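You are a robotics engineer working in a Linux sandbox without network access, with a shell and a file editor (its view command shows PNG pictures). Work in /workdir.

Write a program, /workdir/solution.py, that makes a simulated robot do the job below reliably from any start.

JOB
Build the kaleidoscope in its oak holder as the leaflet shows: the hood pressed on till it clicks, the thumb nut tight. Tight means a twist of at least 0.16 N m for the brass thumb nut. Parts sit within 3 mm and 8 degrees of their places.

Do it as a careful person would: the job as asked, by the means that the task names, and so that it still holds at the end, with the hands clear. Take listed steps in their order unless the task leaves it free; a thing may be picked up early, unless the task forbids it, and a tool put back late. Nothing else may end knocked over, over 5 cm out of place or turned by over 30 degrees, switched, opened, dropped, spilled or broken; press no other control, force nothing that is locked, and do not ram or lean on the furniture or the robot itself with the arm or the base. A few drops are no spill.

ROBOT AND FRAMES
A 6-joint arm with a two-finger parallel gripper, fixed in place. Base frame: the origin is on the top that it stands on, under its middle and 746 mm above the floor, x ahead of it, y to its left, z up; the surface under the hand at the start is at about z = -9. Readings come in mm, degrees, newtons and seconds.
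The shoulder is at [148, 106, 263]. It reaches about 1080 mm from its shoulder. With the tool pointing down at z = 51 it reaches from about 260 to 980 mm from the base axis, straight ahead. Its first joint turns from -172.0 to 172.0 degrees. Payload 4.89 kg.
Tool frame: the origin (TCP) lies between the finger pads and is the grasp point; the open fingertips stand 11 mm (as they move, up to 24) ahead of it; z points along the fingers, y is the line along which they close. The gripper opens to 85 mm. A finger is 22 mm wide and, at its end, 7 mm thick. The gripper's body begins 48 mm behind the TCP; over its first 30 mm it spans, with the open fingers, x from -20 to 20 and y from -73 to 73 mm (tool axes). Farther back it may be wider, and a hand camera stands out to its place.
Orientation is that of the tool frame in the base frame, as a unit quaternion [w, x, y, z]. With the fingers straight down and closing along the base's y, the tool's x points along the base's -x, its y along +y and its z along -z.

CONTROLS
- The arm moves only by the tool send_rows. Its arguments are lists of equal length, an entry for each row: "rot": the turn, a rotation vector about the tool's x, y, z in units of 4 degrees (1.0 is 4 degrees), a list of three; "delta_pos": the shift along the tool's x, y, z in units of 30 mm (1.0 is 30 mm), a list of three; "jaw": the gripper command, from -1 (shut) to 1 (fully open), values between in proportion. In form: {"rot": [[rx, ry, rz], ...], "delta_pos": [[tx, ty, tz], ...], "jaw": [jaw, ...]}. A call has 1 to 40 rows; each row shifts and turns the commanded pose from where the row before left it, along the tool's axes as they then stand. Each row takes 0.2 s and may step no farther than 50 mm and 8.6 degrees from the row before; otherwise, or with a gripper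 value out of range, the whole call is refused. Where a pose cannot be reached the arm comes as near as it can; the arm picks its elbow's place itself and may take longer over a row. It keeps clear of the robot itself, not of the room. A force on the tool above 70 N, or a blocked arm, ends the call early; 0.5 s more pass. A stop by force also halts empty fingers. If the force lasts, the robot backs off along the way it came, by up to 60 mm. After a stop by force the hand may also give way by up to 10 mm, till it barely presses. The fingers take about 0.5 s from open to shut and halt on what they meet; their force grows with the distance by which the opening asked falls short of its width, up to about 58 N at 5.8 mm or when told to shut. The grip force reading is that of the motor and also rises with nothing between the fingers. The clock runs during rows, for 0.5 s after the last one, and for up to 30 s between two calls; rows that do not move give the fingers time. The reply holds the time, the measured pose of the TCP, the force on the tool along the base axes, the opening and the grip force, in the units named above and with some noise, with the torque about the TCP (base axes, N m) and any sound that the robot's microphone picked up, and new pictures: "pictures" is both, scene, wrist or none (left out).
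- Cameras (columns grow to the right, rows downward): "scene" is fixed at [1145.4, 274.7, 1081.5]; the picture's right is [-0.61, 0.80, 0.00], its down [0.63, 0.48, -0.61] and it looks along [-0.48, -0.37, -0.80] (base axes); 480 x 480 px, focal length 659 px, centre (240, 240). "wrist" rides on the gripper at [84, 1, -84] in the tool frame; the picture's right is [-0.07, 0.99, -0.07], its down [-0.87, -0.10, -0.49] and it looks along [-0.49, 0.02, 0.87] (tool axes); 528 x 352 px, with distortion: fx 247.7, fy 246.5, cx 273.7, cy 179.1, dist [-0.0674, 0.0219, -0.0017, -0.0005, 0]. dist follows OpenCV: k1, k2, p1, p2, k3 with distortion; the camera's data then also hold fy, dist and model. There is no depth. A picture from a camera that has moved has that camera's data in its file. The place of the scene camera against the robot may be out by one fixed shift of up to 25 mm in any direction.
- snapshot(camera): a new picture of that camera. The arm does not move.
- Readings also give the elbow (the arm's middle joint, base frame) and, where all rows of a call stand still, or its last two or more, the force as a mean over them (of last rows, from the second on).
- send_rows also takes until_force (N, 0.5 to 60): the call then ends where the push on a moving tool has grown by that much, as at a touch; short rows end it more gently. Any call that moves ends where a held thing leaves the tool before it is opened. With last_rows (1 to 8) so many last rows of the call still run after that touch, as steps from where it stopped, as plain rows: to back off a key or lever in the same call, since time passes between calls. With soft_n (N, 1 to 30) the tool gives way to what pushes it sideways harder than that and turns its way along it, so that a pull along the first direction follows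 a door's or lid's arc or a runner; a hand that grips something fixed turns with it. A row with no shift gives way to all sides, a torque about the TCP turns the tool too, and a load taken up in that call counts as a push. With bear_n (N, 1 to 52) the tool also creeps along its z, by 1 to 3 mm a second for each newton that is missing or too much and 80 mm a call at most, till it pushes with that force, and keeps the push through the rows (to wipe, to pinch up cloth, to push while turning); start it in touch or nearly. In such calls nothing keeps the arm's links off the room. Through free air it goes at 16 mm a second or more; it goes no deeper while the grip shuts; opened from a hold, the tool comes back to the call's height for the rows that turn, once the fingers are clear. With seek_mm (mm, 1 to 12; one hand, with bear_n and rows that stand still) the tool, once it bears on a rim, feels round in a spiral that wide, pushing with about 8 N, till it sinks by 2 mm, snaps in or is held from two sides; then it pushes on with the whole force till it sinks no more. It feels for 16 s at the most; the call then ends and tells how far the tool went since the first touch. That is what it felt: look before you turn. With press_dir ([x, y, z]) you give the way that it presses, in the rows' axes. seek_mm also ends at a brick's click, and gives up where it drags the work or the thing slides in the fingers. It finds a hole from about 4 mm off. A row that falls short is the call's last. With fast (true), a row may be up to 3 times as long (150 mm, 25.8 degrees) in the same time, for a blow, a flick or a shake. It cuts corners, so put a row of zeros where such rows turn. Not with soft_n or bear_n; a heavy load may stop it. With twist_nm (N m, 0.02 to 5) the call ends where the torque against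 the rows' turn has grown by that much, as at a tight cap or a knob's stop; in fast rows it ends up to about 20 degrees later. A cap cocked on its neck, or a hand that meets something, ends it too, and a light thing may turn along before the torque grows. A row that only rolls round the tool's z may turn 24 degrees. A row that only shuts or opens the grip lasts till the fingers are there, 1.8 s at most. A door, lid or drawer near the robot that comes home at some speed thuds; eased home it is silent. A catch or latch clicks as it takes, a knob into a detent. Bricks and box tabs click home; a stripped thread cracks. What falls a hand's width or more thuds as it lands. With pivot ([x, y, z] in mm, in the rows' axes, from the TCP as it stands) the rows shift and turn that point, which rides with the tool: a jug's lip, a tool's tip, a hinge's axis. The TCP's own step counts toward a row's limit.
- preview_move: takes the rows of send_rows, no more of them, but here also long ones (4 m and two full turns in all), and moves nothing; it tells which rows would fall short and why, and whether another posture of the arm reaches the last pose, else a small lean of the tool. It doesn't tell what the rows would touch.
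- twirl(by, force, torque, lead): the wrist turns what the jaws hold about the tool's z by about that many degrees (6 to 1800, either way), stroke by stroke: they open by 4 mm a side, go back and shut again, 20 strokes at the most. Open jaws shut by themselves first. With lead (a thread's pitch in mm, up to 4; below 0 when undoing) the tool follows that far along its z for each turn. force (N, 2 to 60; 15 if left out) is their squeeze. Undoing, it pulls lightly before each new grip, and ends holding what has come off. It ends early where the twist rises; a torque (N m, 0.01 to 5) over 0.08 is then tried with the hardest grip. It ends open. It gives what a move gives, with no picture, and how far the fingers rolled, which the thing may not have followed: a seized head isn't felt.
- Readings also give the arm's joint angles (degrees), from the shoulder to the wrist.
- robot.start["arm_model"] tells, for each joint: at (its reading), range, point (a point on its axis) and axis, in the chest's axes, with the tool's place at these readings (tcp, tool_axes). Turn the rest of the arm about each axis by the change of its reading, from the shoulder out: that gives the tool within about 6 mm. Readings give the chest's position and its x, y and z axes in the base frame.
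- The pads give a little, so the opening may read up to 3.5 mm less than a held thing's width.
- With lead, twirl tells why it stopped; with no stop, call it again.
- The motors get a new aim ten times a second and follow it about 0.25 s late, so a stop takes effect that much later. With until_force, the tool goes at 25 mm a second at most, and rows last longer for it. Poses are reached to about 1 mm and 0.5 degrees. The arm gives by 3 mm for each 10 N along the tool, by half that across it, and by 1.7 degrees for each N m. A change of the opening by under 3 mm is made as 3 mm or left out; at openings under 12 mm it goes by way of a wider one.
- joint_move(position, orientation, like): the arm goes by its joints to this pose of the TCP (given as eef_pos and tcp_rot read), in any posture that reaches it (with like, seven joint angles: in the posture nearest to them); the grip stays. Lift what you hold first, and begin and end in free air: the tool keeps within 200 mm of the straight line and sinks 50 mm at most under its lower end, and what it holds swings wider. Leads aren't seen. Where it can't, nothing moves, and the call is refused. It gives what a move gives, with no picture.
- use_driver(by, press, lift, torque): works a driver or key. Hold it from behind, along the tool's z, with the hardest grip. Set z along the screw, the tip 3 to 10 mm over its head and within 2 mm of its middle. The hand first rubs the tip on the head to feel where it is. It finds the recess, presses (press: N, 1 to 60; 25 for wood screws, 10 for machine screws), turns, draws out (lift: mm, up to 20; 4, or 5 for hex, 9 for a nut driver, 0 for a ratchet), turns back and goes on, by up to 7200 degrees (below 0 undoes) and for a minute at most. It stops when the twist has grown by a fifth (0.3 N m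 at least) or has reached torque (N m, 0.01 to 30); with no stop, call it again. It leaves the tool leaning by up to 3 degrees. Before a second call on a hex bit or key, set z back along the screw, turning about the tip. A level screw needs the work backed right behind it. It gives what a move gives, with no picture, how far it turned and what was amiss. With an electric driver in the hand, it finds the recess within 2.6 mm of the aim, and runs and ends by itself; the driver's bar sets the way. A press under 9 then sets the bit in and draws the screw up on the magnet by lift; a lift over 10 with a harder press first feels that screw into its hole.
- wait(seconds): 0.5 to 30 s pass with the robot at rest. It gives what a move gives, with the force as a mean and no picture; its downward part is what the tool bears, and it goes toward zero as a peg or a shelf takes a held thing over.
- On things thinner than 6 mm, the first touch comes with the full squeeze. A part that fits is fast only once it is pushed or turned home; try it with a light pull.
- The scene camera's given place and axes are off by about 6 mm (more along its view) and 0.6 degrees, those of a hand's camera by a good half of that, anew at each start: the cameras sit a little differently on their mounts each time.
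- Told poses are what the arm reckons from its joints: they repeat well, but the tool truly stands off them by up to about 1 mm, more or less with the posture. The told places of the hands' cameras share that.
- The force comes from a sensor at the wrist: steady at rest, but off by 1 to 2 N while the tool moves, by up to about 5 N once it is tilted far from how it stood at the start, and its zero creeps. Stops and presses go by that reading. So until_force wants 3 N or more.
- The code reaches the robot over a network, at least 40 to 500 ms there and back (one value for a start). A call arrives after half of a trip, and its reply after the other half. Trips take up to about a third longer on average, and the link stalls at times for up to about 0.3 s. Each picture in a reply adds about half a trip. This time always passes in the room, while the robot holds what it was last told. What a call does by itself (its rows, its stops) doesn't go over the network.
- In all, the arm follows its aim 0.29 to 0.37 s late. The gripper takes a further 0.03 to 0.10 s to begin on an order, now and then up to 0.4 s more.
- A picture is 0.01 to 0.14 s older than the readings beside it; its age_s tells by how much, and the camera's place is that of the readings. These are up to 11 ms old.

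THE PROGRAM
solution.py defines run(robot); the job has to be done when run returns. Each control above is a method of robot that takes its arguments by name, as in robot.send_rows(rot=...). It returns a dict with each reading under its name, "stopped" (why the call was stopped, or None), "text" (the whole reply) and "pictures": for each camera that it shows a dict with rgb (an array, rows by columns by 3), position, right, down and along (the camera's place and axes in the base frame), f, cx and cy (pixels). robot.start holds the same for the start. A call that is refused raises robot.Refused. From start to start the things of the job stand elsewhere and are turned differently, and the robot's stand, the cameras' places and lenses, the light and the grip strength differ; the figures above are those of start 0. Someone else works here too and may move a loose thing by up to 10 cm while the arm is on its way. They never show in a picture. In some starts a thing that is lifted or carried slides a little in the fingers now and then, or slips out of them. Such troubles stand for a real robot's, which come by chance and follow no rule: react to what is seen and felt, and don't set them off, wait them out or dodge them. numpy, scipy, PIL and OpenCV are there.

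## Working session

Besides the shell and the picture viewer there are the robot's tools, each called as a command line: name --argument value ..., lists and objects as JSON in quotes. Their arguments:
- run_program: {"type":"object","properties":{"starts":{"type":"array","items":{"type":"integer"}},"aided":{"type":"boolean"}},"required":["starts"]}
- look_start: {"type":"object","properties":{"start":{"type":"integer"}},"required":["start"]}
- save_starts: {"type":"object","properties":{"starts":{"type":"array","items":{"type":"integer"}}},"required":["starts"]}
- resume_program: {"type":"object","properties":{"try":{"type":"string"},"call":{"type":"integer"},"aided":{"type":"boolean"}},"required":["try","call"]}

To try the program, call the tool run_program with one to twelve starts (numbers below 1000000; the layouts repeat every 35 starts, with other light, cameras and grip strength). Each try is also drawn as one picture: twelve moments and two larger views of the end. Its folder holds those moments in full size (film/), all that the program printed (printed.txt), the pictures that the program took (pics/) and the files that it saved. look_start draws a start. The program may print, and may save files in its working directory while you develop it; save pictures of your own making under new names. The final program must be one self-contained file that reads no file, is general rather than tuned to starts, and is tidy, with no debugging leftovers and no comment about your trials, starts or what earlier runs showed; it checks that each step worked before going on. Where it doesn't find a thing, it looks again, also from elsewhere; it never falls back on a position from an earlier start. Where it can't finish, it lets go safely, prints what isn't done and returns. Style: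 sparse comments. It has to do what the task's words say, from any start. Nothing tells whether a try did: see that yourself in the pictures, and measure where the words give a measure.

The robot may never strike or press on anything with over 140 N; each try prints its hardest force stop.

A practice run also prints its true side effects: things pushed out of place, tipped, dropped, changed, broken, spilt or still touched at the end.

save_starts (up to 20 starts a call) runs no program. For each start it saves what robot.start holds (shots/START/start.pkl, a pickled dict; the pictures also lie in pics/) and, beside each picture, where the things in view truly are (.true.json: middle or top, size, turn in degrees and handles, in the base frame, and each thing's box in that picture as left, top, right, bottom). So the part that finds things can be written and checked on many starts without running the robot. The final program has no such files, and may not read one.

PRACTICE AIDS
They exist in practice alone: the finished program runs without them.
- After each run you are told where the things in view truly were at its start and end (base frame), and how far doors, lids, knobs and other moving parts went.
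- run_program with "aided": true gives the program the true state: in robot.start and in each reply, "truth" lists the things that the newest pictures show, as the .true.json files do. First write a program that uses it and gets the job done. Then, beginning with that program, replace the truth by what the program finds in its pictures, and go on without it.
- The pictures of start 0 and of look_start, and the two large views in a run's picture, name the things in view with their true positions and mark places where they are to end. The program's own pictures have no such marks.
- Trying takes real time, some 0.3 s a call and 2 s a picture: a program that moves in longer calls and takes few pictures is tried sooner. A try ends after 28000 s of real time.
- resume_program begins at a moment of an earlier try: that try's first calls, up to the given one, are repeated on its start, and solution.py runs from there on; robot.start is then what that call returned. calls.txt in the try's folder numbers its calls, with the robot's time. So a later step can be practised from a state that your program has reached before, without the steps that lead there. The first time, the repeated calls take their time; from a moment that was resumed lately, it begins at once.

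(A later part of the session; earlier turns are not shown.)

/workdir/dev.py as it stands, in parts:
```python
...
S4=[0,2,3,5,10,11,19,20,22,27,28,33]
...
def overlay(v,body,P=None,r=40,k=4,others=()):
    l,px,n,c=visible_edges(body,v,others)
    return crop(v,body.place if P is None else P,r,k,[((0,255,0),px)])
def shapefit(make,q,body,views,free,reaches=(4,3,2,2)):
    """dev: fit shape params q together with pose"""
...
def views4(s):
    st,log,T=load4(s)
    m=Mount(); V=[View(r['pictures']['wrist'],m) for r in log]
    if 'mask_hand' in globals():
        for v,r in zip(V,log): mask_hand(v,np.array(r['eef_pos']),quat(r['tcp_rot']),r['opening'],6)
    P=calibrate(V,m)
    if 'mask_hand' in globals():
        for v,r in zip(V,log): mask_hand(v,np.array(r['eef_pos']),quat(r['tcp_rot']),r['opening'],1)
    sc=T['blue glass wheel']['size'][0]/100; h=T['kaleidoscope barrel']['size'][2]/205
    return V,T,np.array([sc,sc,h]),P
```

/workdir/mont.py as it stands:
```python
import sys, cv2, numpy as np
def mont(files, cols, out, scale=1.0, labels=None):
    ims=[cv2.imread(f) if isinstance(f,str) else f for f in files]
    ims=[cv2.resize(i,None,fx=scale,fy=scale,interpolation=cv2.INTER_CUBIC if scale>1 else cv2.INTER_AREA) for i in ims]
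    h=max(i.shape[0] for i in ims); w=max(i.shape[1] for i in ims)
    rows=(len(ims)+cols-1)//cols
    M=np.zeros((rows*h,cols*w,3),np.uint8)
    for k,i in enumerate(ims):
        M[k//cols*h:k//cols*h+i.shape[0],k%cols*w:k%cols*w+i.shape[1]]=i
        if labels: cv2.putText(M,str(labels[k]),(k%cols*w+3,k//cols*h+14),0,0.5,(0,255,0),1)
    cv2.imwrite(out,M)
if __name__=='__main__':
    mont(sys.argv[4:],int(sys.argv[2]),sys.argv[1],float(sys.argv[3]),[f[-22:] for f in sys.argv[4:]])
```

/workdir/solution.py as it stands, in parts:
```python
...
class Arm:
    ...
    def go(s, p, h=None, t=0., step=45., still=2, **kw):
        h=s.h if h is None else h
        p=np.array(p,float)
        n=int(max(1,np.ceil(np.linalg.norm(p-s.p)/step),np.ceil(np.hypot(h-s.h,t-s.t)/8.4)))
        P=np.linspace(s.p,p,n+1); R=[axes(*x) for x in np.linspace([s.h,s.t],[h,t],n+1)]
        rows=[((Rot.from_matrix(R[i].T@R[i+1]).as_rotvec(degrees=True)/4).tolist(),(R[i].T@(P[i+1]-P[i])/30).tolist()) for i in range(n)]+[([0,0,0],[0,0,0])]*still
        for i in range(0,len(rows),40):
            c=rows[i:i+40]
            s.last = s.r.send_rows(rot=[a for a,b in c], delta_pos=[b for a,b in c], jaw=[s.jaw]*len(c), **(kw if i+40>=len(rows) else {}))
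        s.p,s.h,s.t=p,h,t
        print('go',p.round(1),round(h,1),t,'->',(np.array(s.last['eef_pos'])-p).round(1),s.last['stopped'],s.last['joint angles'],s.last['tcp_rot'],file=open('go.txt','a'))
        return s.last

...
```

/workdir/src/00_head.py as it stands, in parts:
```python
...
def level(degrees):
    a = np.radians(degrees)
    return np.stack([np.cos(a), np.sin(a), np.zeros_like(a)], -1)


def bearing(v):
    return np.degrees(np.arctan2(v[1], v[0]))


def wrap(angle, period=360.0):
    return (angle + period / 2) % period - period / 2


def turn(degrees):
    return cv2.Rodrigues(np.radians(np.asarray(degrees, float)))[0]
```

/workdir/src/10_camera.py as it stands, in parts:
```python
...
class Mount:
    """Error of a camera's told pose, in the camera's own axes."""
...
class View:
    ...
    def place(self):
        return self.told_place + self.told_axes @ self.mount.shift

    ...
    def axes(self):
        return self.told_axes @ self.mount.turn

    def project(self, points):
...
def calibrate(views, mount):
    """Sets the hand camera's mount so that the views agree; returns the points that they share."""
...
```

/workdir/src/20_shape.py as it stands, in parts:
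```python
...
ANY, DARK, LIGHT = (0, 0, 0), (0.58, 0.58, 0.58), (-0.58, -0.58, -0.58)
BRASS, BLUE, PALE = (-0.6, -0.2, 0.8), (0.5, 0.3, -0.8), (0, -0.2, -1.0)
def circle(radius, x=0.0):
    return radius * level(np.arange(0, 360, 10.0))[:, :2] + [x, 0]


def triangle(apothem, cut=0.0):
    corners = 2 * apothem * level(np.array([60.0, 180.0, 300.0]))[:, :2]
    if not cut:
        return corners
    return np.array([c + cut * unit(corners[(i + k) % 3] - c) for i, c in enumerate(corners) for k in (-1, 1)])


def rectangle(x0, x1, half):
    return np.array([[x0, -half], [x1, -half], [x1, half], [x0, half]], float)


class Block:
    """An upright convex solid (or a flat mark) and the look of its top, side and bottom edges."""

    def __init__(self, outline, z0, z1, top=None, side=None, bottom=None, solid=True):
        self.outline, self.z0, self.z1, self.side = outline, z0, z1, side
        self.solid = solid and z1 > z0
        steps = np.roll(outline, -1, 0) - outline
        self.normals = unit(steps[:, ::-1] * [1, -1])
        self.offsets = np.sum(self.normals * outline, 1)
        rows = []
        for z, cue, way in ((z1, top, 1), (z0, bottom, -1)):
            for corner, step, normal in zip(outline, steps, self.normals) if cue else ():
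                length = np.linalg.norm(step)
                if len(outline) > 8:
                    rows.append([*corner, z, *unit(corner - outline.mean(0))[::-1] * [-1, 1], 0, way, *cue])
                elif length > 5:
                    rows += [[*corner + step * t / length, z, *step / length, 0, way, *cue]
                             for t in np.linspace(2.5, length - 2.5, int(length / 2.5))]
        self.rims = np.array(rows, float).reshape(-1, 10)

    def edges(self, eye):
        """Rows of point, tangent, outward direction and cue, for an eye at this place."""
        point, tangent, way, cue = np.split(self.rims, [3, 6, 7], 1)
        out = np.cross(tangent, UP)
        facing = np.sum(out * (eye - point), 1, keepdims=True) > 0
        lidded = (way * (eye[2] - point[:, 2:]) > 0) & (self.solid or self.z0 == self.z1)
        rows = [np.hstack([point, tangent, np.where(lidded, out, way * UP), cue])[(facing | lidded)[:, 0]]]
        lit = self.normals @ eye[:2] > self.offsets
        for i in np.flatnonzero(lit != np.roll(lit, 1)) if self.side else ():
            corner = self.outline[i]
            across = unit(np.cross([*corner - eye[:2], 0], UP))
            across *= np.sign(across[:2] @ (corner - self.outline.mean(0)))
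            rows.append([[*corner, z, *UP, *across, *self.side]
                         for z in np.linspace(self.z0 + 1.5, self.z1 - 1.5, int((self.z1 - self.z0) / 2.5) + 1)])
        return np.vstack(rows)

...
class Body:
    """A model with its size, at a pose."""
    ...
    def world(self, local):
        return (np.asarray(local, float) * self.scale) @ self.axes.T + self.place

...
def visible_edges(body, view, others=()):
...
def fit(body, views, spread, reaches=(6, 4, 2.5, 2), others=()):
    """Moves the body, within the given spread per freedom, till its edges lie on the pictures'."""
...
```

View /workdir/tmp/a.png

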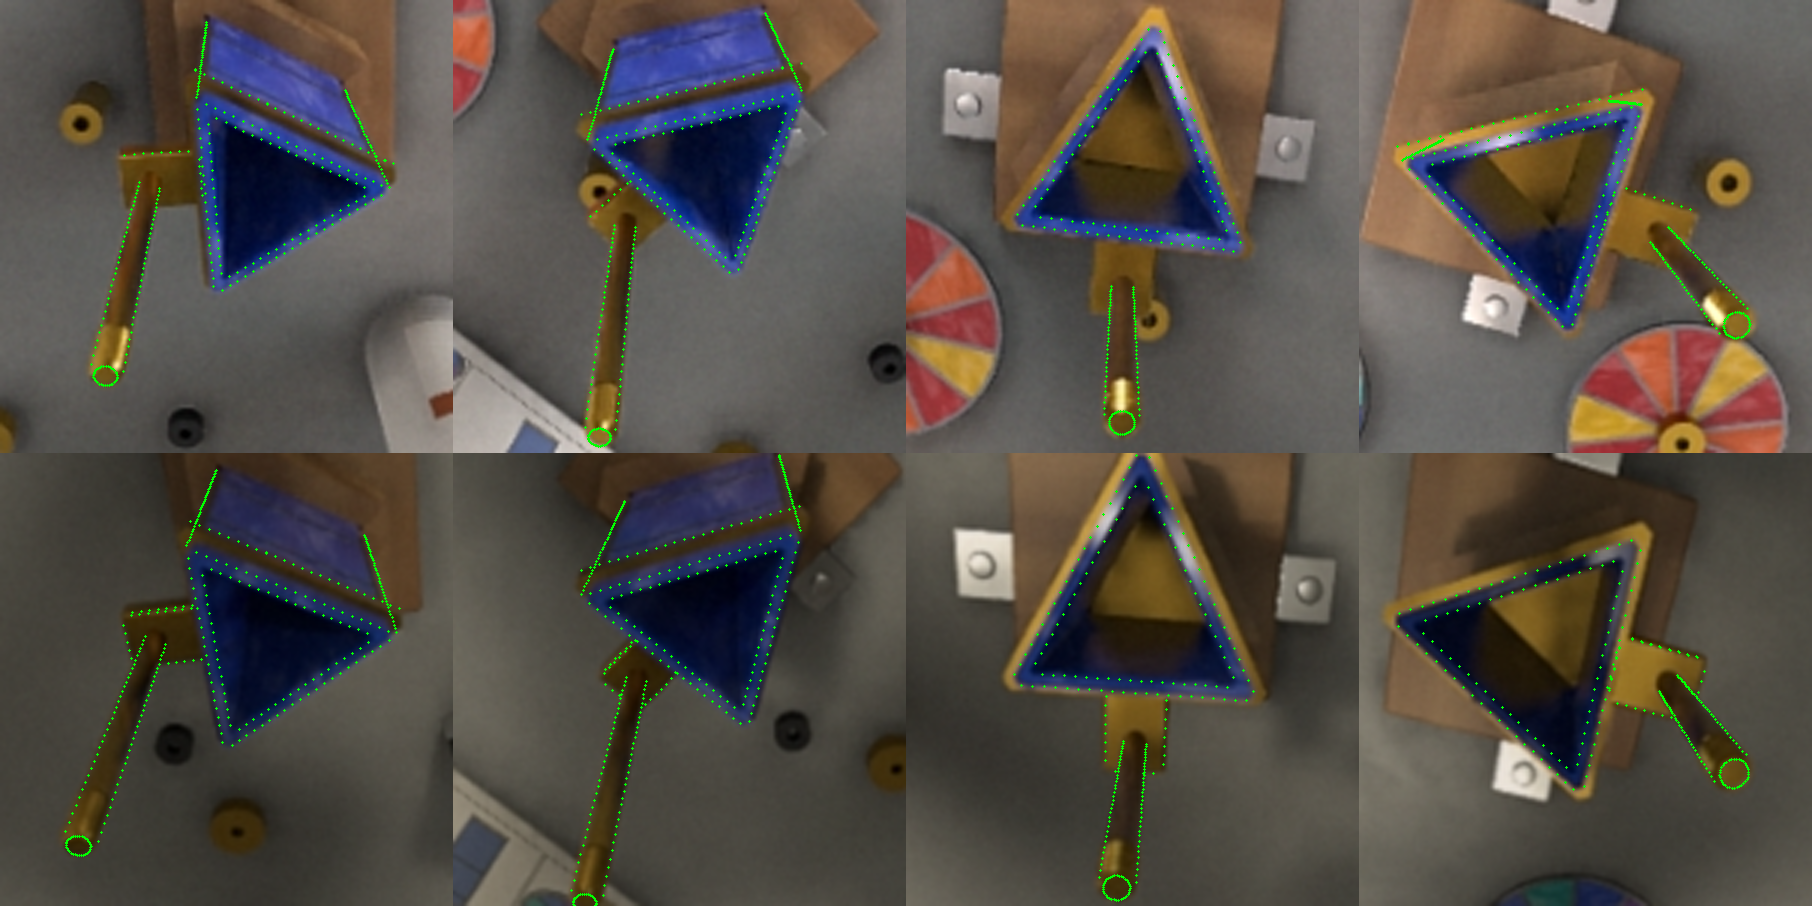

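```bash
cd /workdir; python3 - <<'E'
s=open('src/20_shape.py').read()
s=s.replace("""        rows = [np.hstack([point, tangent, np.where(lidded, out, way * UP), cue])[(facing | lidded)[:, 0]]]
""","""        crease = facing & lidded & self.solid
        shown = (facing | lidded) & (self.creases | ~crease)
        rows = [np.hstack([point, tangent, np.where(lidded, out, way * UP), cue * ~crease])[shown[:, 0]]]
""").replace("solid=True):","solid=True, creases=False):").replace("        self.solid = solid and z1 > z0\n","        self.solid, self.creases = solid and z1 > z0, creases\n")
open('src/20_shape.py','w').write(s)
E
cat > src/30_hand.py <<'E'
# ---------------------------------------------------------------- the hand's shape

def tip_depth(opening):
    """How far the fingertips stand ahead of the TCP."""
    return np.sqrt(57.5 ** 2 - (opening / 2 - 5.5) ** 2) - 33.0


def hand_hulls(opening):
    """Convex pieces of the gripper as rows of (half width, y, z) in the tool frame."""
    y, z = opening / 2, tip_depth(opening)
    finger = [[(11, y, z), (11, y + 8, z), (11, y + 13, z - 20), (11, y, z - 38), (11, y + 15, z - 38)],
              [(19.5, y, z - 38), (19.5, y + 14, z - 37), (14, y + 32, z - 45), (14, 70, z - 85),
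               (19.5, 40, -75), (19.5, 3, -75)]]
    palm = [(20, -30, -50), (20, 30, -50), (36, -35, -72), (36, 35, -72)]
    return [np.array(piece) * [1, side, 1] for piece in finger for side in (1, -1)] + [np.array(palm)]


def mask_hand(view, place, axes, opening, margin):
    hand = np.zeros_like(view.clear)
    for hull in hand_hulls(opening):
        corners = np.vstack([hull, hull * [-1, 1, 1]])
        corners = np.vstack([corners + margin * way * e for e in np.eye(3) for way in (1, -1)])
        outline = cv2.convexHull(np.clip(view.project(place + corners @ axes.T), -3000, 3000).astype(np.int32))
        cv2.fillConvexPoly(hand, outline, 1)
    hand[[0, -1]] = hand[:, [0, -1]] = 1
    view.clear = 1 - cv2.dilate(hand, np.ones((3, 3), np.uint8))
E
cat > t2.py <<'E'
exec(open('dev.py').read())
def make(q):
    ao,ai,ac,c1,c0,bx,bw,b1,b0,d,r,top=q
    return [Block(triangle(ao),-90,c0,None,BLUE),Block(triangle(ao),c1,0,BLUE,None,BLUE),Block(triangle(ai),0,0,ANY),Block(triangle(ac,2.5),c0,c1,BRASS,None,BRASS),
      Block(rectangle(17.1,bx,bw),b0,b1,BRASS,None,BRASS),Block(circle(r,d),-15,top,ANY,ANY)]
def ring(cue): return lambda q:[Block(circle(q[0]),-q[2],0,cue,cue,cue,creases=True),Block(circle(q[1]),0,0,DARK)]
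M={'mirror prism':(lambda q:[Block(triangle(q[0]),-140.1,0,None,None),Block(triangle(q[1]),0,0,DARK),Block(triangle(q[0]+.2),q[3],q[2],DARK,DARK,DARK,solid=False),Block(triangle(q[0]+.2),q[5],q[4],DARK,DARK,DARK,solid=False)],[11.6,9.3,-35,-53,-105,-122]),
'brass end hood':(lambda q:[Block(triangle(q[0],q[1]),-21.6,0,BRASS,BRASS,BRASS,creases=True),Block(triangle(q[2],2),0,0,PALE)],[19,4.5,11]),
'long brass sleeve':(ring(BRASS),[7.8,3.2,31.9]),'black spacer':(ring(DARK),[8.8,3.2,9.2]),'brass thumb nut':(ring(BRASS),[13.7,3,14.5]),
'blue glass wheel':(lambda q:[Block(circle(q[0]),q[2],0,BRASS,BRASS,BRASS,creases=True),Block(circle(q[1]),0,0,DARK),Block(circle(q[3]),q[2],q[2],BLUE)],[10.5,3.2,-13,49])}
ims=[];out={}
for s in S4:
    V,T,S,_=views4(s)
    B=T['kaleidoscope barrel']; u=level(B['yaw']+90)
    b=Body([],S,np.array([*B['centre'][:2],B['foot_top_z'][1]-71*S[2]])-2.3*u,turn([0,0,B['yaw']+90]))
    q,b,m=shapefit(make,[15.5,13,18,-14,-20,38.3,7.4,-14,-20,30.4,2.7,70],b,V[9:],[1,1,1,0,0,1,0,0],(4,3,2,2))
    out.setdefault('barrel',[]).append([*q,m,(b.place[2]-T['mirror prism']['foot_top_z'][0])/S[2],b.place[2]+q[-1]*S[2]-B['foot_top_z'][1]])
    for n,(mk,q0) in M.items():
        P=np.array([*T[n]['centre'][:2],T[n]['foot_top_z'][1]]); yaw=T[n]['yaw']
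        if n[0]=='m' or 'hood' in n:
            cs=[fit(Body(mk(q0),S,P+level(yaw+k)*(5.8 if n[0]=='m' else 7.6),turn([0,0,yaw+k])),V,[3,3,1,0,0,3,0,0],(3,2)) for k in(90,-90)]
            b=max(cs,key=lambda b:b.match)
        else: b=Body([],S,P,np.eye(3))
        q,b,m=shapefit(mk,q0,b,V,[1,1,1,0,0,1,0,0],(4,3,2,2) if n[0]=='m' else (2,2))
        out.setdefault(n,[]).append([*q,m,*(b.place-P)])
        if s in(19,22): ims.append(overlay(max(V,key=lambda v:len(visible_edges(b,v)[0])/np.linalg.norm(v.place-P)),b,None,40,3))
    if s in (2,11):
        for v in (V[3],V[12]):
            im=v.rgb[:,:,::-1].copy(); im[cv2.Canny(v.clear*255,1,1)>0]=(0,255,0); out.setdefault('ims',[]).append(im[150:])
h=out.pop('ims')
for k,v in out.items(): print(k,np.median(v,0),'\n   ',np.std(v,0))
mont(ims,6,'tmp/a.png'); mont(h,2,'tmp/b.png',1.35); mont(['tmp/a.png','tmp/b.png'],1,'tmp/a.png')
E
python3 t2.py
```

```text
barrel [ 15.59  13.07  18.64  -8.22 -11.66  37.99   7.5  -16.15 -18.79  30.43   2.72  69.54   0.71 144.22  -1.56] 
    [0.09 0.09 0.16 0.97 0.69 0.22 0.13 0.5  1.3  0.13 0.05 0.26 0.03 0.51 0.52]
mirror prism [  11.47    9.1   -21.71  -36.83 -105.14 -119.84    0.83    1.73    1.68    0.2 ] 
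    [0.11 0.12 3.75 9.52 0.58 0.37 0.08 3.96 3.79 0.29]
brass end hood [19.    5.58 10.94  0.82  0.48  4.02 -0.58] 
    [0.09 0.38 0.17 0.06 5.33 4.66 0.47]
long brass sleeve [ 7.5   2.88 29.58  0.85 -0.06  0.18 -0.17] 
    [0.24 0.13 0.95 0.06 0.47 0.6  0.56]
black spacer [ 8.77  2.77  8.81  0.87 -0.05  0.13  0.03] 
    [0.12 0.13 0.47 0.07 0.52 0.7  0.46]
brass thumb nut [13.16  2.76  8.02  0.91 -0.06  0.09 -0.14] 
    [0.14 0.12 2.8  0.05 0.57 0.68 0.55]
blue glass wheel [  9.71   2.75 -12.46  46.79   0.88  -0.14   0.06  -0.14] 
    [0.1  0.13 0.12 0.16 0.02 0.56 0.78 0.53]
```

View /workdir/tmp/a.png

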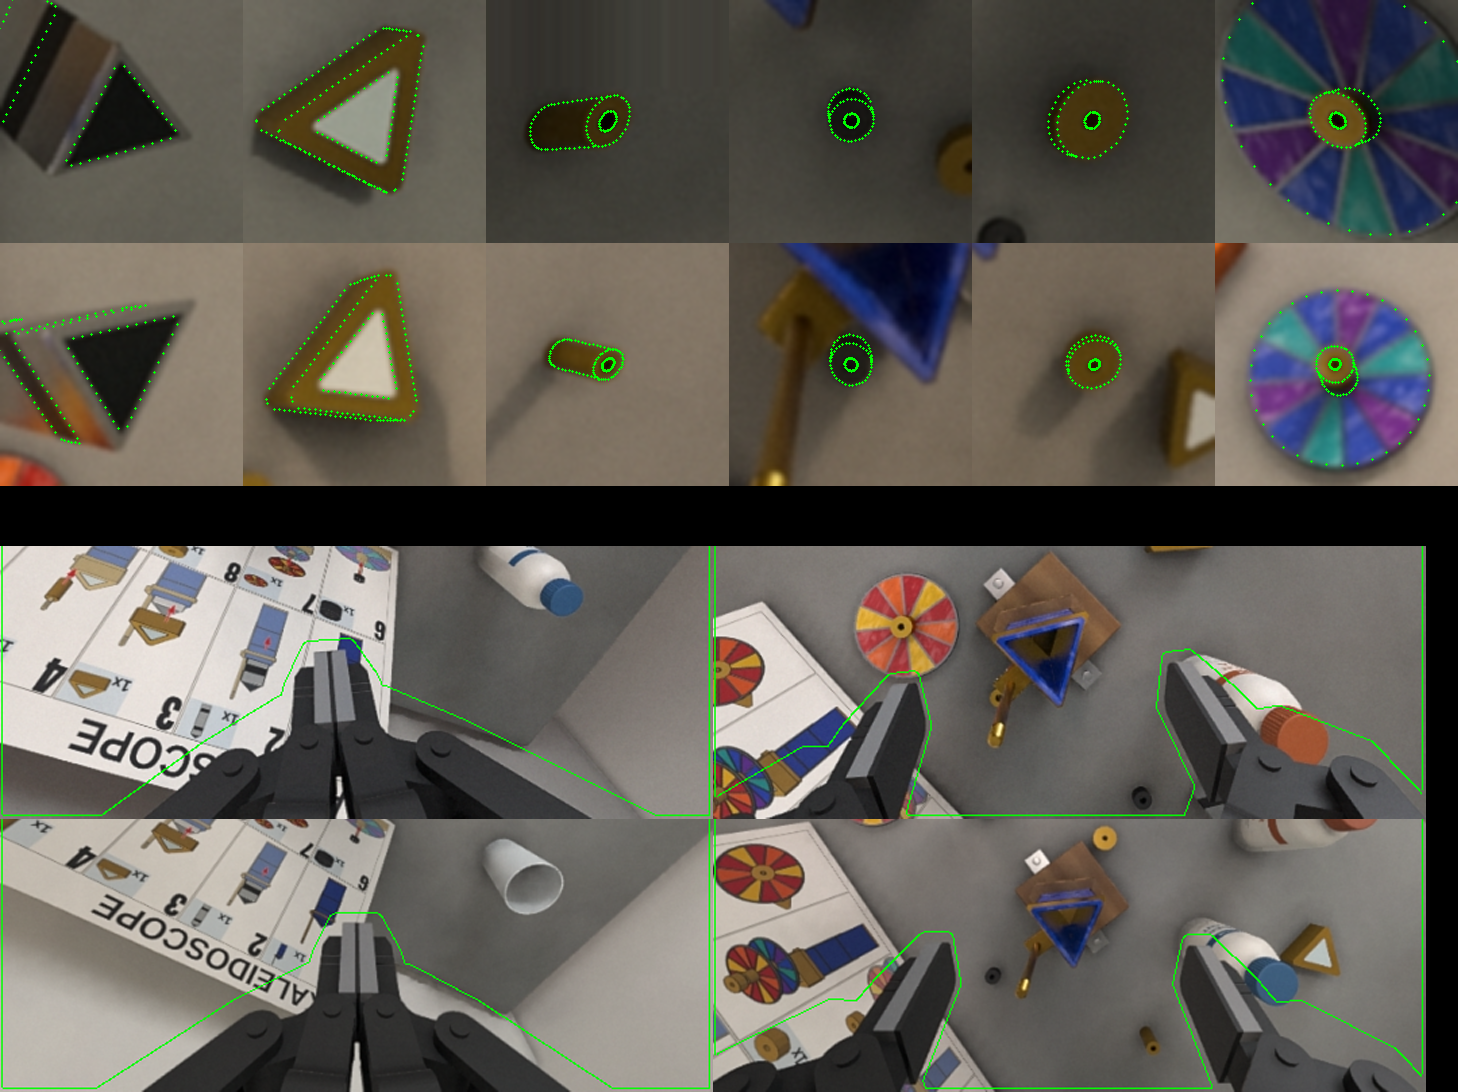

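```bash
cd /workdir
cat > src/25_kit.py <<'E'
# ---------------------------------------------------------------- the kit's proportions
# Each model has its origin in the middle of its top face. Width and height are measured on the barrel.

RIM_HEIGHT, AXLE_X, AXLE_TOP, AXLE_FOOT = 144.2, 30.4, 71.0, -16.0
BARREL = [Block(triangle(15.6), -90, -22, side=BLUE),
          Block(triangle(15.6), -22, 0, top=BLUE),
          Block(triangle(13.1), 0, 0, top=ANY),
          Block(triangle(18.6, 2.5), -19, -12),
          Block(rectangle(17, 38, 7.5), -20, AXLE_FOOT, top=BRASS),
          Block(circle(2.72, AXLE_X), AXLE_FOOT, AXLE_TOP - 1.5, top=ANY, side=ANY)]


def ring(radius, height, cue):
    return [Block(circle(radius), -height, 0, cue, cue, cue, creases=True), Block(circle(2.85), 0, 0, DARK)]


def wheel(cue):
    return ring(9.7, 12.5, BRASS) + [Block(circle(46.8), -12.5, -12.5, cue), Block(circle(50), -16.5, -12.7)]


@dataclass(eq=False)
class Part:
    name: str
    blocks: list
    height: float
    grip: tuple  # where the pads touch, along the model's x
    bite: float  # how far down from the top the pads reach
    sides: int = 0


PRISM = Part("mirror prism",
             [Block(triangle(11.5), -140.1, 0), Block(triangle(9.1), 0, 0, DARK),
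              Block(triangle(11.7), -35.0, -20.3, DARK, DARK, DARK, solid=False),
              Block(triangle(11.7), -119.8, -105.1, DARK, DARK, DARK, solid=False)],
             140.1, (-23.2, 11.6), 14.0, sides=3)
HOOD = Part("hood", [Block(triangle(19.0, 5.5), -21.6, 0, BRASS, BRASS, BRASS, creases=True),
                     Block(triangle(10.9, 2), 0, 0, PALE)], 21.6, (-33.8, 19.1), 13.0, sides=3)
SLEEVE = Part("sleeve", ring(7.7, 31.9, BRASS), 31.9, (-7.8, 7.8), 9.0)
SPACER = Part("spacer", ring(8.8, 9.2, DARK), 9.2, (-8.8, 8.8), 7.5)
NUT = Part("thumb nut", ring(13.3, 9.5, BRASS), 14.5, (-13.6, 13.6), 10.0)
BLUE_WHEEL = Part("blue wheel", wheel(BLUE), 16.5, (-9.8, 9.8), 10.5)
RED_WHEEL = Part("red wheel", wheel(BRASS), 16.5, (-9.8, 9.8), 10.5)
E
cat > src/40_arm.py <<'E'
# ---------------------------------------------------------------- the arm

@dataclass
class Pose:
    """The TCP's place; the hand camera looks toward the heading, and pitch swings the fingers that way."""
    place: np.ndarray
    heading: float
    pitch: float = 0.0

    @property
    def axes(self):
        return turn([0, 0, self.heading]) @ turn([0, 180 - self.pitch, 0])

    def shifted(self, by):
        return replace(self, place=self.place + by)

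    def at_height(self, z):
        return self.shifted((z - self.place[2]) * UP)

    def toward(self, other, share):
        return Pose(self.place + share * (other.place - self.place),
                    self.heading + share * (other.heading - self.heading),
                    self.pitch + share * (other.pitch - self.pitch))


class Arm:
    def __init__(self, robot):
        self.robot, self.mount, self.jaw = robot, Mount(), 1.0
        self.read(robot.start)

    def read(self, reply):
        self.reply = reply
        w, x, y, z = reply["tcp_rot"]
        self.place, self.axes = np.array(reply["eef_pos"], float), Rotation.from_quat([x, y, z, w]).as_matrix()
        self.joints, self.opening = np.array(reply["joint angles"], float), reply["opening"]
        unwound = self.joints[0] - self.joints[-1]
        heading = unwound + wrap(bearing(self.axes[:, 1]) - 90 - unwound)
        pitch = np.degrees(np.arctan2(self.axes[:, 2] @ level(heading), -self.axes[2, 2]))
        self.pose = Pose(self.place, heading, pitch)
        return reply

    def send(self, rows, **options):
        """Sends rows of (turn in degrees, shift in mm), in the tool's axes."""
        pictures = options.pop("pictures", None)
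        for first in range(0, len(rows), 40):
            some = np.array(rows[first:first + 40], float)
            if pictures and first + 40 >= len(rows):
                options["pictures"] = pictures
            self.read(self.robot.send_rows(rot=(some[:, :3] / 4).tolist(), delta_pos=(some[:, 3:] / 30).tolist(),
                                           jaw=[self.jaw] * len(some), **options))
            if self.reply["stopped"]:
                break
        return self.reply

    def go(self, *poses, step=45.0, rest=0, **options):
        rows, last, place, axes = [], self.pose, self.place, self.axes
        for pose in poses:
            swing = np.hypot(pose.heading - last.heading, pose.pitch - last.pitch)
            count = int(max(np.linalg.norm(pose.place - last.place) / step, swing / 8.0)) + 1
            for k in range(1, count + 1):
                there = last.toward(pose, k / count)
                rows.append([*Rotation.from_matrix(axes.T @ there.axes).as_rotvec(degrees=True),
                             *(there.place - place) @ axes])
                place, axes = there.place, there.axes
            last = pose
        return self.send(rows + [[0] * 6] * rest, **options)

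    def settle(self, pose, within=0.3):
        for _ in range(3):
            if np.abs(pose.place - self.place).max() < within:
                break
            self.go(pose, step=10, rest=1)

    def set_jaws(self, opening):
        self.jaw = float(np.clip(opening / 42.5 - 1, -1, 1))

    def grip(self, opening):
        self.set_jaws(opening)
        return self.send([[0] * 6] * 2)

    def look(self, *poses, **options):
        reply = self.go(*poses, rest=2 if poses else 1, pictures="wrist", **options)
        if "wrist" not in (reply.get("pictures") or {}):
            reply = self.robot.snapshot(camera="wrist")
        view = View(reply["pictures"]["wrist"], self.mount)
        view.hand = self.place, self.axes, self.opening
        mask_hand(view, *view.hand, 0.5 if self.mount.error.any() else 7.0)
        return view
E
cat > devlog.py <<'E'

class Logged:
    def __init__(s, robot):
        s._r=robot; s.start=robot.start; s.Refused=robot.Refused; s.log=[('start',{},robot.start)]; s.f=open('trace.txt','w'); s.n=0
    def __getattr__(s, name):
        def call(**kw):
            r=getattr(s._r,name)(**kw); s.log.append((name,kw,r)); s.n+=1
            o={k:v for k,v in kw.items() if k not in('rot','delta_pos','jaw')}
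            x={k:v for k,v in r.items() if k not in ('stopped','text','pictures','truth','time_s','eef_pos','tcp_rot','ft_force','wrist_torque','opening','grasp_force','joint angles','elbow','chest position','chest axes') and not k.startswith('joints allow')}
            print(s.n,name[:6],len(kw.get('jaw',[])),o or '',r.get('time_s'),r.get('eef_pos'),'F',r.get('ft_force'),'T',r.get('wrist_torque'),'o',r.get('opening'),r.get('grasp_force'),r.get('stopped') or '',x or '',file=s.f,flush=True)
            return r
        return call
    def note(s,*a):
        print('#',*a,file=s.f,flush=True)
_run=run
def run(robot):
    import pickle,builtins
    np.set_printoptions(precision=2,suppress=True,linewidth=170)
    L=Logged(robot); globals()['note']=L.note
    try: _run(L)
    finally: pickle.dump(L.log,open('log.pkl','wb'))
E
cat > exp1.py <<'E'

def run(robot):
    arm=Arm(robot); T={t['name']:t for t in robot.start['truth']}
    B=T['kaleidoscope barrel']; c=np.array([*B['centre'][:2],B['foot_top_z'][1]]); h0=bearing(c-[60,0,0])-12
    arm.go(arm.pose.at_height(350),Pose(c,h0+120).at_height(350))
    V=[arm.look(Pose(c+level(h0+dh)*off+dz*UP,h0+dh,t)) for dh,off,t,dz in ((120,0,0,30),(80,60,0,30),(40,0,0,30),(0,0,-25,30),(0,70,20,40),(0,0,0,30),(-40,60,0,30),(-80,0,0,30),(-120,60,0,30))]
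    calibrate(V,arm.mount)
    for v in V: mask_hand(v,*v.hand,1)
    sc=T['blue glass wheel']['size'][0]/100; h=B['size'][2]/205; S=np.array([sc,sc,h])
    b=fit(Body(BARREL,S,c-71*h*UP-2.3*level(B['yaw']+90),turn([0,0,B['yaw']+90])),V,[5,5,5,0,0,3,3,3]); note('barrel',b.place,b.scale,S,b.match,b.yaw)
    S=b.scale; tip=b.world([AXLE_X,0,AXLE_TOP]); note('tip',tip)
    near=lambda a,ref,per=360: ref+wrap(a-ref,per)
    for part,n in ((PRISM,'mirror prism'),(HOOD,'brass end hood'),(SLEEVE,'long brass sleeve'),(BLUE_WHEEL,'blue glass wheel'),(SPACER,'black spacer'),(RED_WHEEL,'red glass wheel'),(NUT,'brass thumb nut')):
        note('=====',n)
        for t in arm.reply.get('truth') or []: T[t['name']]=t
        P=np.array([*T[n]['centre'][:2],T[n]['foot_top_z'][1]]); yaw=T[n]['yaw']; hd=bearing(P)-12
        if part.sides:
            p=max([fit(Body(part.blocks,S,P+level(yaw+k)*(5.8 if n[0]=='m' else 7.6),turn([0,0,yaw+k])),V,[3,3,1,0,0,3,0,0],(3,2)) for k in(90,-90)],key=lambda b:b.match)
            p.axes=turn([0,0,near(p.yaw,hd+90,120)]); hd=near(p.yaw-90,hd)
        else: p=Body(part.blocks,S,P,turn([0,0,hd+90]))
        w=(part.grip[1]-part.grip[0])*S[0]; arm.set_jaws(w+30)
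        g=Pose(p.place,hd)
        W=[arm.look(arm.pose.at_height(300),g.at_height(300),g.shifted(50*UP+60*level(hd))),arm.look(g.shifted(30*UP))]
        p=fit(p,W,[5,5,2,0,0,3*bool(part.sides),0,0]); note('part',p.place,p.place-P,p.match)
        hd=near(p.yaw-90,hd)
        g=Pose(p.world([np.mean(part.grip),0,-part.bite])+tip_depth(w)*UP,hd)
        arm.go(g,step=10,rest=1); arm.settle(g); arm.look(); arm.grip(w-4); v=arm.look()
        rel=lambda body:((body.place-arm.place)@arm.axes, arm.axes.T@body.axes)
        def inhand(v,r):
            q=Body(part.blocks,S,arm.place+arm.axes@r[0],arm.axes@r[1])
            F=np.zeros((4,8)); F[:3,:3]=arm.axes.T*[[3],[1],[3]]; F[3,3:6]=arm.axes[:,1]*3
            q=fit(q,[v],F); r2=rel(q); note('inhand',r2[0]-r[0],Rotation.from_matrix(r2[1]@r[1].T).as_rotvec(degrees=True),q.match); return r2
        r0=rel(p); note('r0',r0[0],'w',w); inhand(v,r0)
        zc=tip[2]+part.height*h+45
        inhand(arm.look(g.shifted(30*UP),step=15),r0)
        if part.sides:
            hp=min([near(b.yaw+k-90,h0) for k in (120,-120)],key=lambda a:abs(a-h0)); goal=b.place+(8*UP if part is HOOD else 0)
        else: hp=near(b.yaw+90,h0,180); goal=tip
        t=Pose(goal,hp); t=t.shifted(-t.axes@r0[0]+(part.height*h+4)*UP)
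        r1=inhand(arm.look(g.at_height(zc),t.at_height(zc),t,step=35),r0)
        t=t.shifted(-t.axes[:,1]*(r1[0][1]-r0[0][1]))
        arm.settle(t); arm.look()
        top=lambda: note('top above rim /h',(arm.place[2]-r0[0][2]-b.place[2])/S[2],'xy err',(arm.place-t.place)[:2])
        top()
        arm.go(arm.pose.shifted(-(160 if part is PRISM else 100)*UP),step=5,until_force=6); top(); arm.look(); top()
        if part is HOOD:
            arm.send([[0]*6]*10,bear_n=50,pictures='wrist'); top(); note(arm.reply['text'])
        if part is NUT:
            for k in range(3):
                arm.read(robot.twirl(by=1800,force=20,torque=0.22,lead=1.0)); top(); note(arm.reply['text'])
                if arm.reply['stopped']: break
        arm.grip(w+12); arm.look()
        arm.look(arm.pose.at_height(tip[2]+40),step=20)
    arm.look(Pose(tip+10*UP-70*level(arm.pose.heading),arm.pose.heading,40))
    arm.go(arm.pose.at_height(330))
E
cat src/*.py exp1.py devlog.py > solution.py
```

```text
(no output)
```

run_program --starts '[16]' --aided true

```text
start 16: the program ran to its end; ended at 399 s after 146 calls; force stops 1, the hardest at 78 N; side effects: none; picture: runs/005_start16/film.png
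truly, at the start (base frame, mm): mirror prism middle [698.0, -388.0, 59.0], turned -97.0 degrees; long brass sleeve middle [583.0, -253.0, 9.0], turned -28.0 degrees; blue glass wheel middle [470.0, -189.0, 2.0], turned 70.0 degrees; black spacer middle [721.0, -271.0, -1.0], turned -93.0 degrees; red glass wheel middle [404.0, -397.0, 2.0], turned -26.0 degrees; brass end hood middle [825.0, -377.0, 5.0], turned -37.0 degrees; brass thumb nut middle [489.0, -410.0, 1.0], turned 141.0 degrees; kaleidoscope barrel middle [573.0, -342.0, 98.0], turned 174.0 degrees; kaleidoscope leaflet middle [541.0, -640.0, 113.0], turned 174.0 degrees; purple glass petal middle [312.0, -348.0, 4.0], turned -143.0 degrees; pink glass lozenge middle [242.0, -456.0, 5.0], turned -148.0 degrees; yellow glass petal middle [251.0, -389.0, 4.0], turned 123.0 degrees; pink glass lozenge middle [225.0, -313.0, 5.0], turned -169.0 degrees; orange glass petal middle [297.0, -243.0, 4.0], turned -175.0 degrees
truly, at the end (base frame, mm): long brass sleeve middle [570.0, -369.0, 128.0], turned 0.0 degrees; blue glass wheel middle [470.0, -188.0, 2.0], turned 73.0 degrees; black spacer middle [570.0, -369.0, 147.0], turned -69.0 degrees; red glass wheel middle [443.0, -305.0, 2.0], turned -26.0 degrees; brass end hood middle [567.0, -343.0, 130.0], turned -66.0 degrees; brass thumb nut middle [570.0, -369.0, 189.0], turned 126.0 degrees; kaleidoscope barrel middle [573.0, -342.0, 98.0], turned 174.0 degrees; purple glass petal middle [312.0, -348.0, 4.0], turned -143.0 degrees; orange glass petal middle [297.0, -243.0, 4.0], turned -175.0 degrees; kaleidoscope leaflet middle [541.0, -640.0, 113.0], turned 174.0 degrees; yellow glass petal middle [251.0, -389.0, 4.0], turned 123.0 degrees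; pink glass lozenge middle [225.0, -313.0, 5.0], turned -169.0 degrees; pink glass lozenge middle [242.0, -456.0, 5.0], turned -148.0 degrees
```

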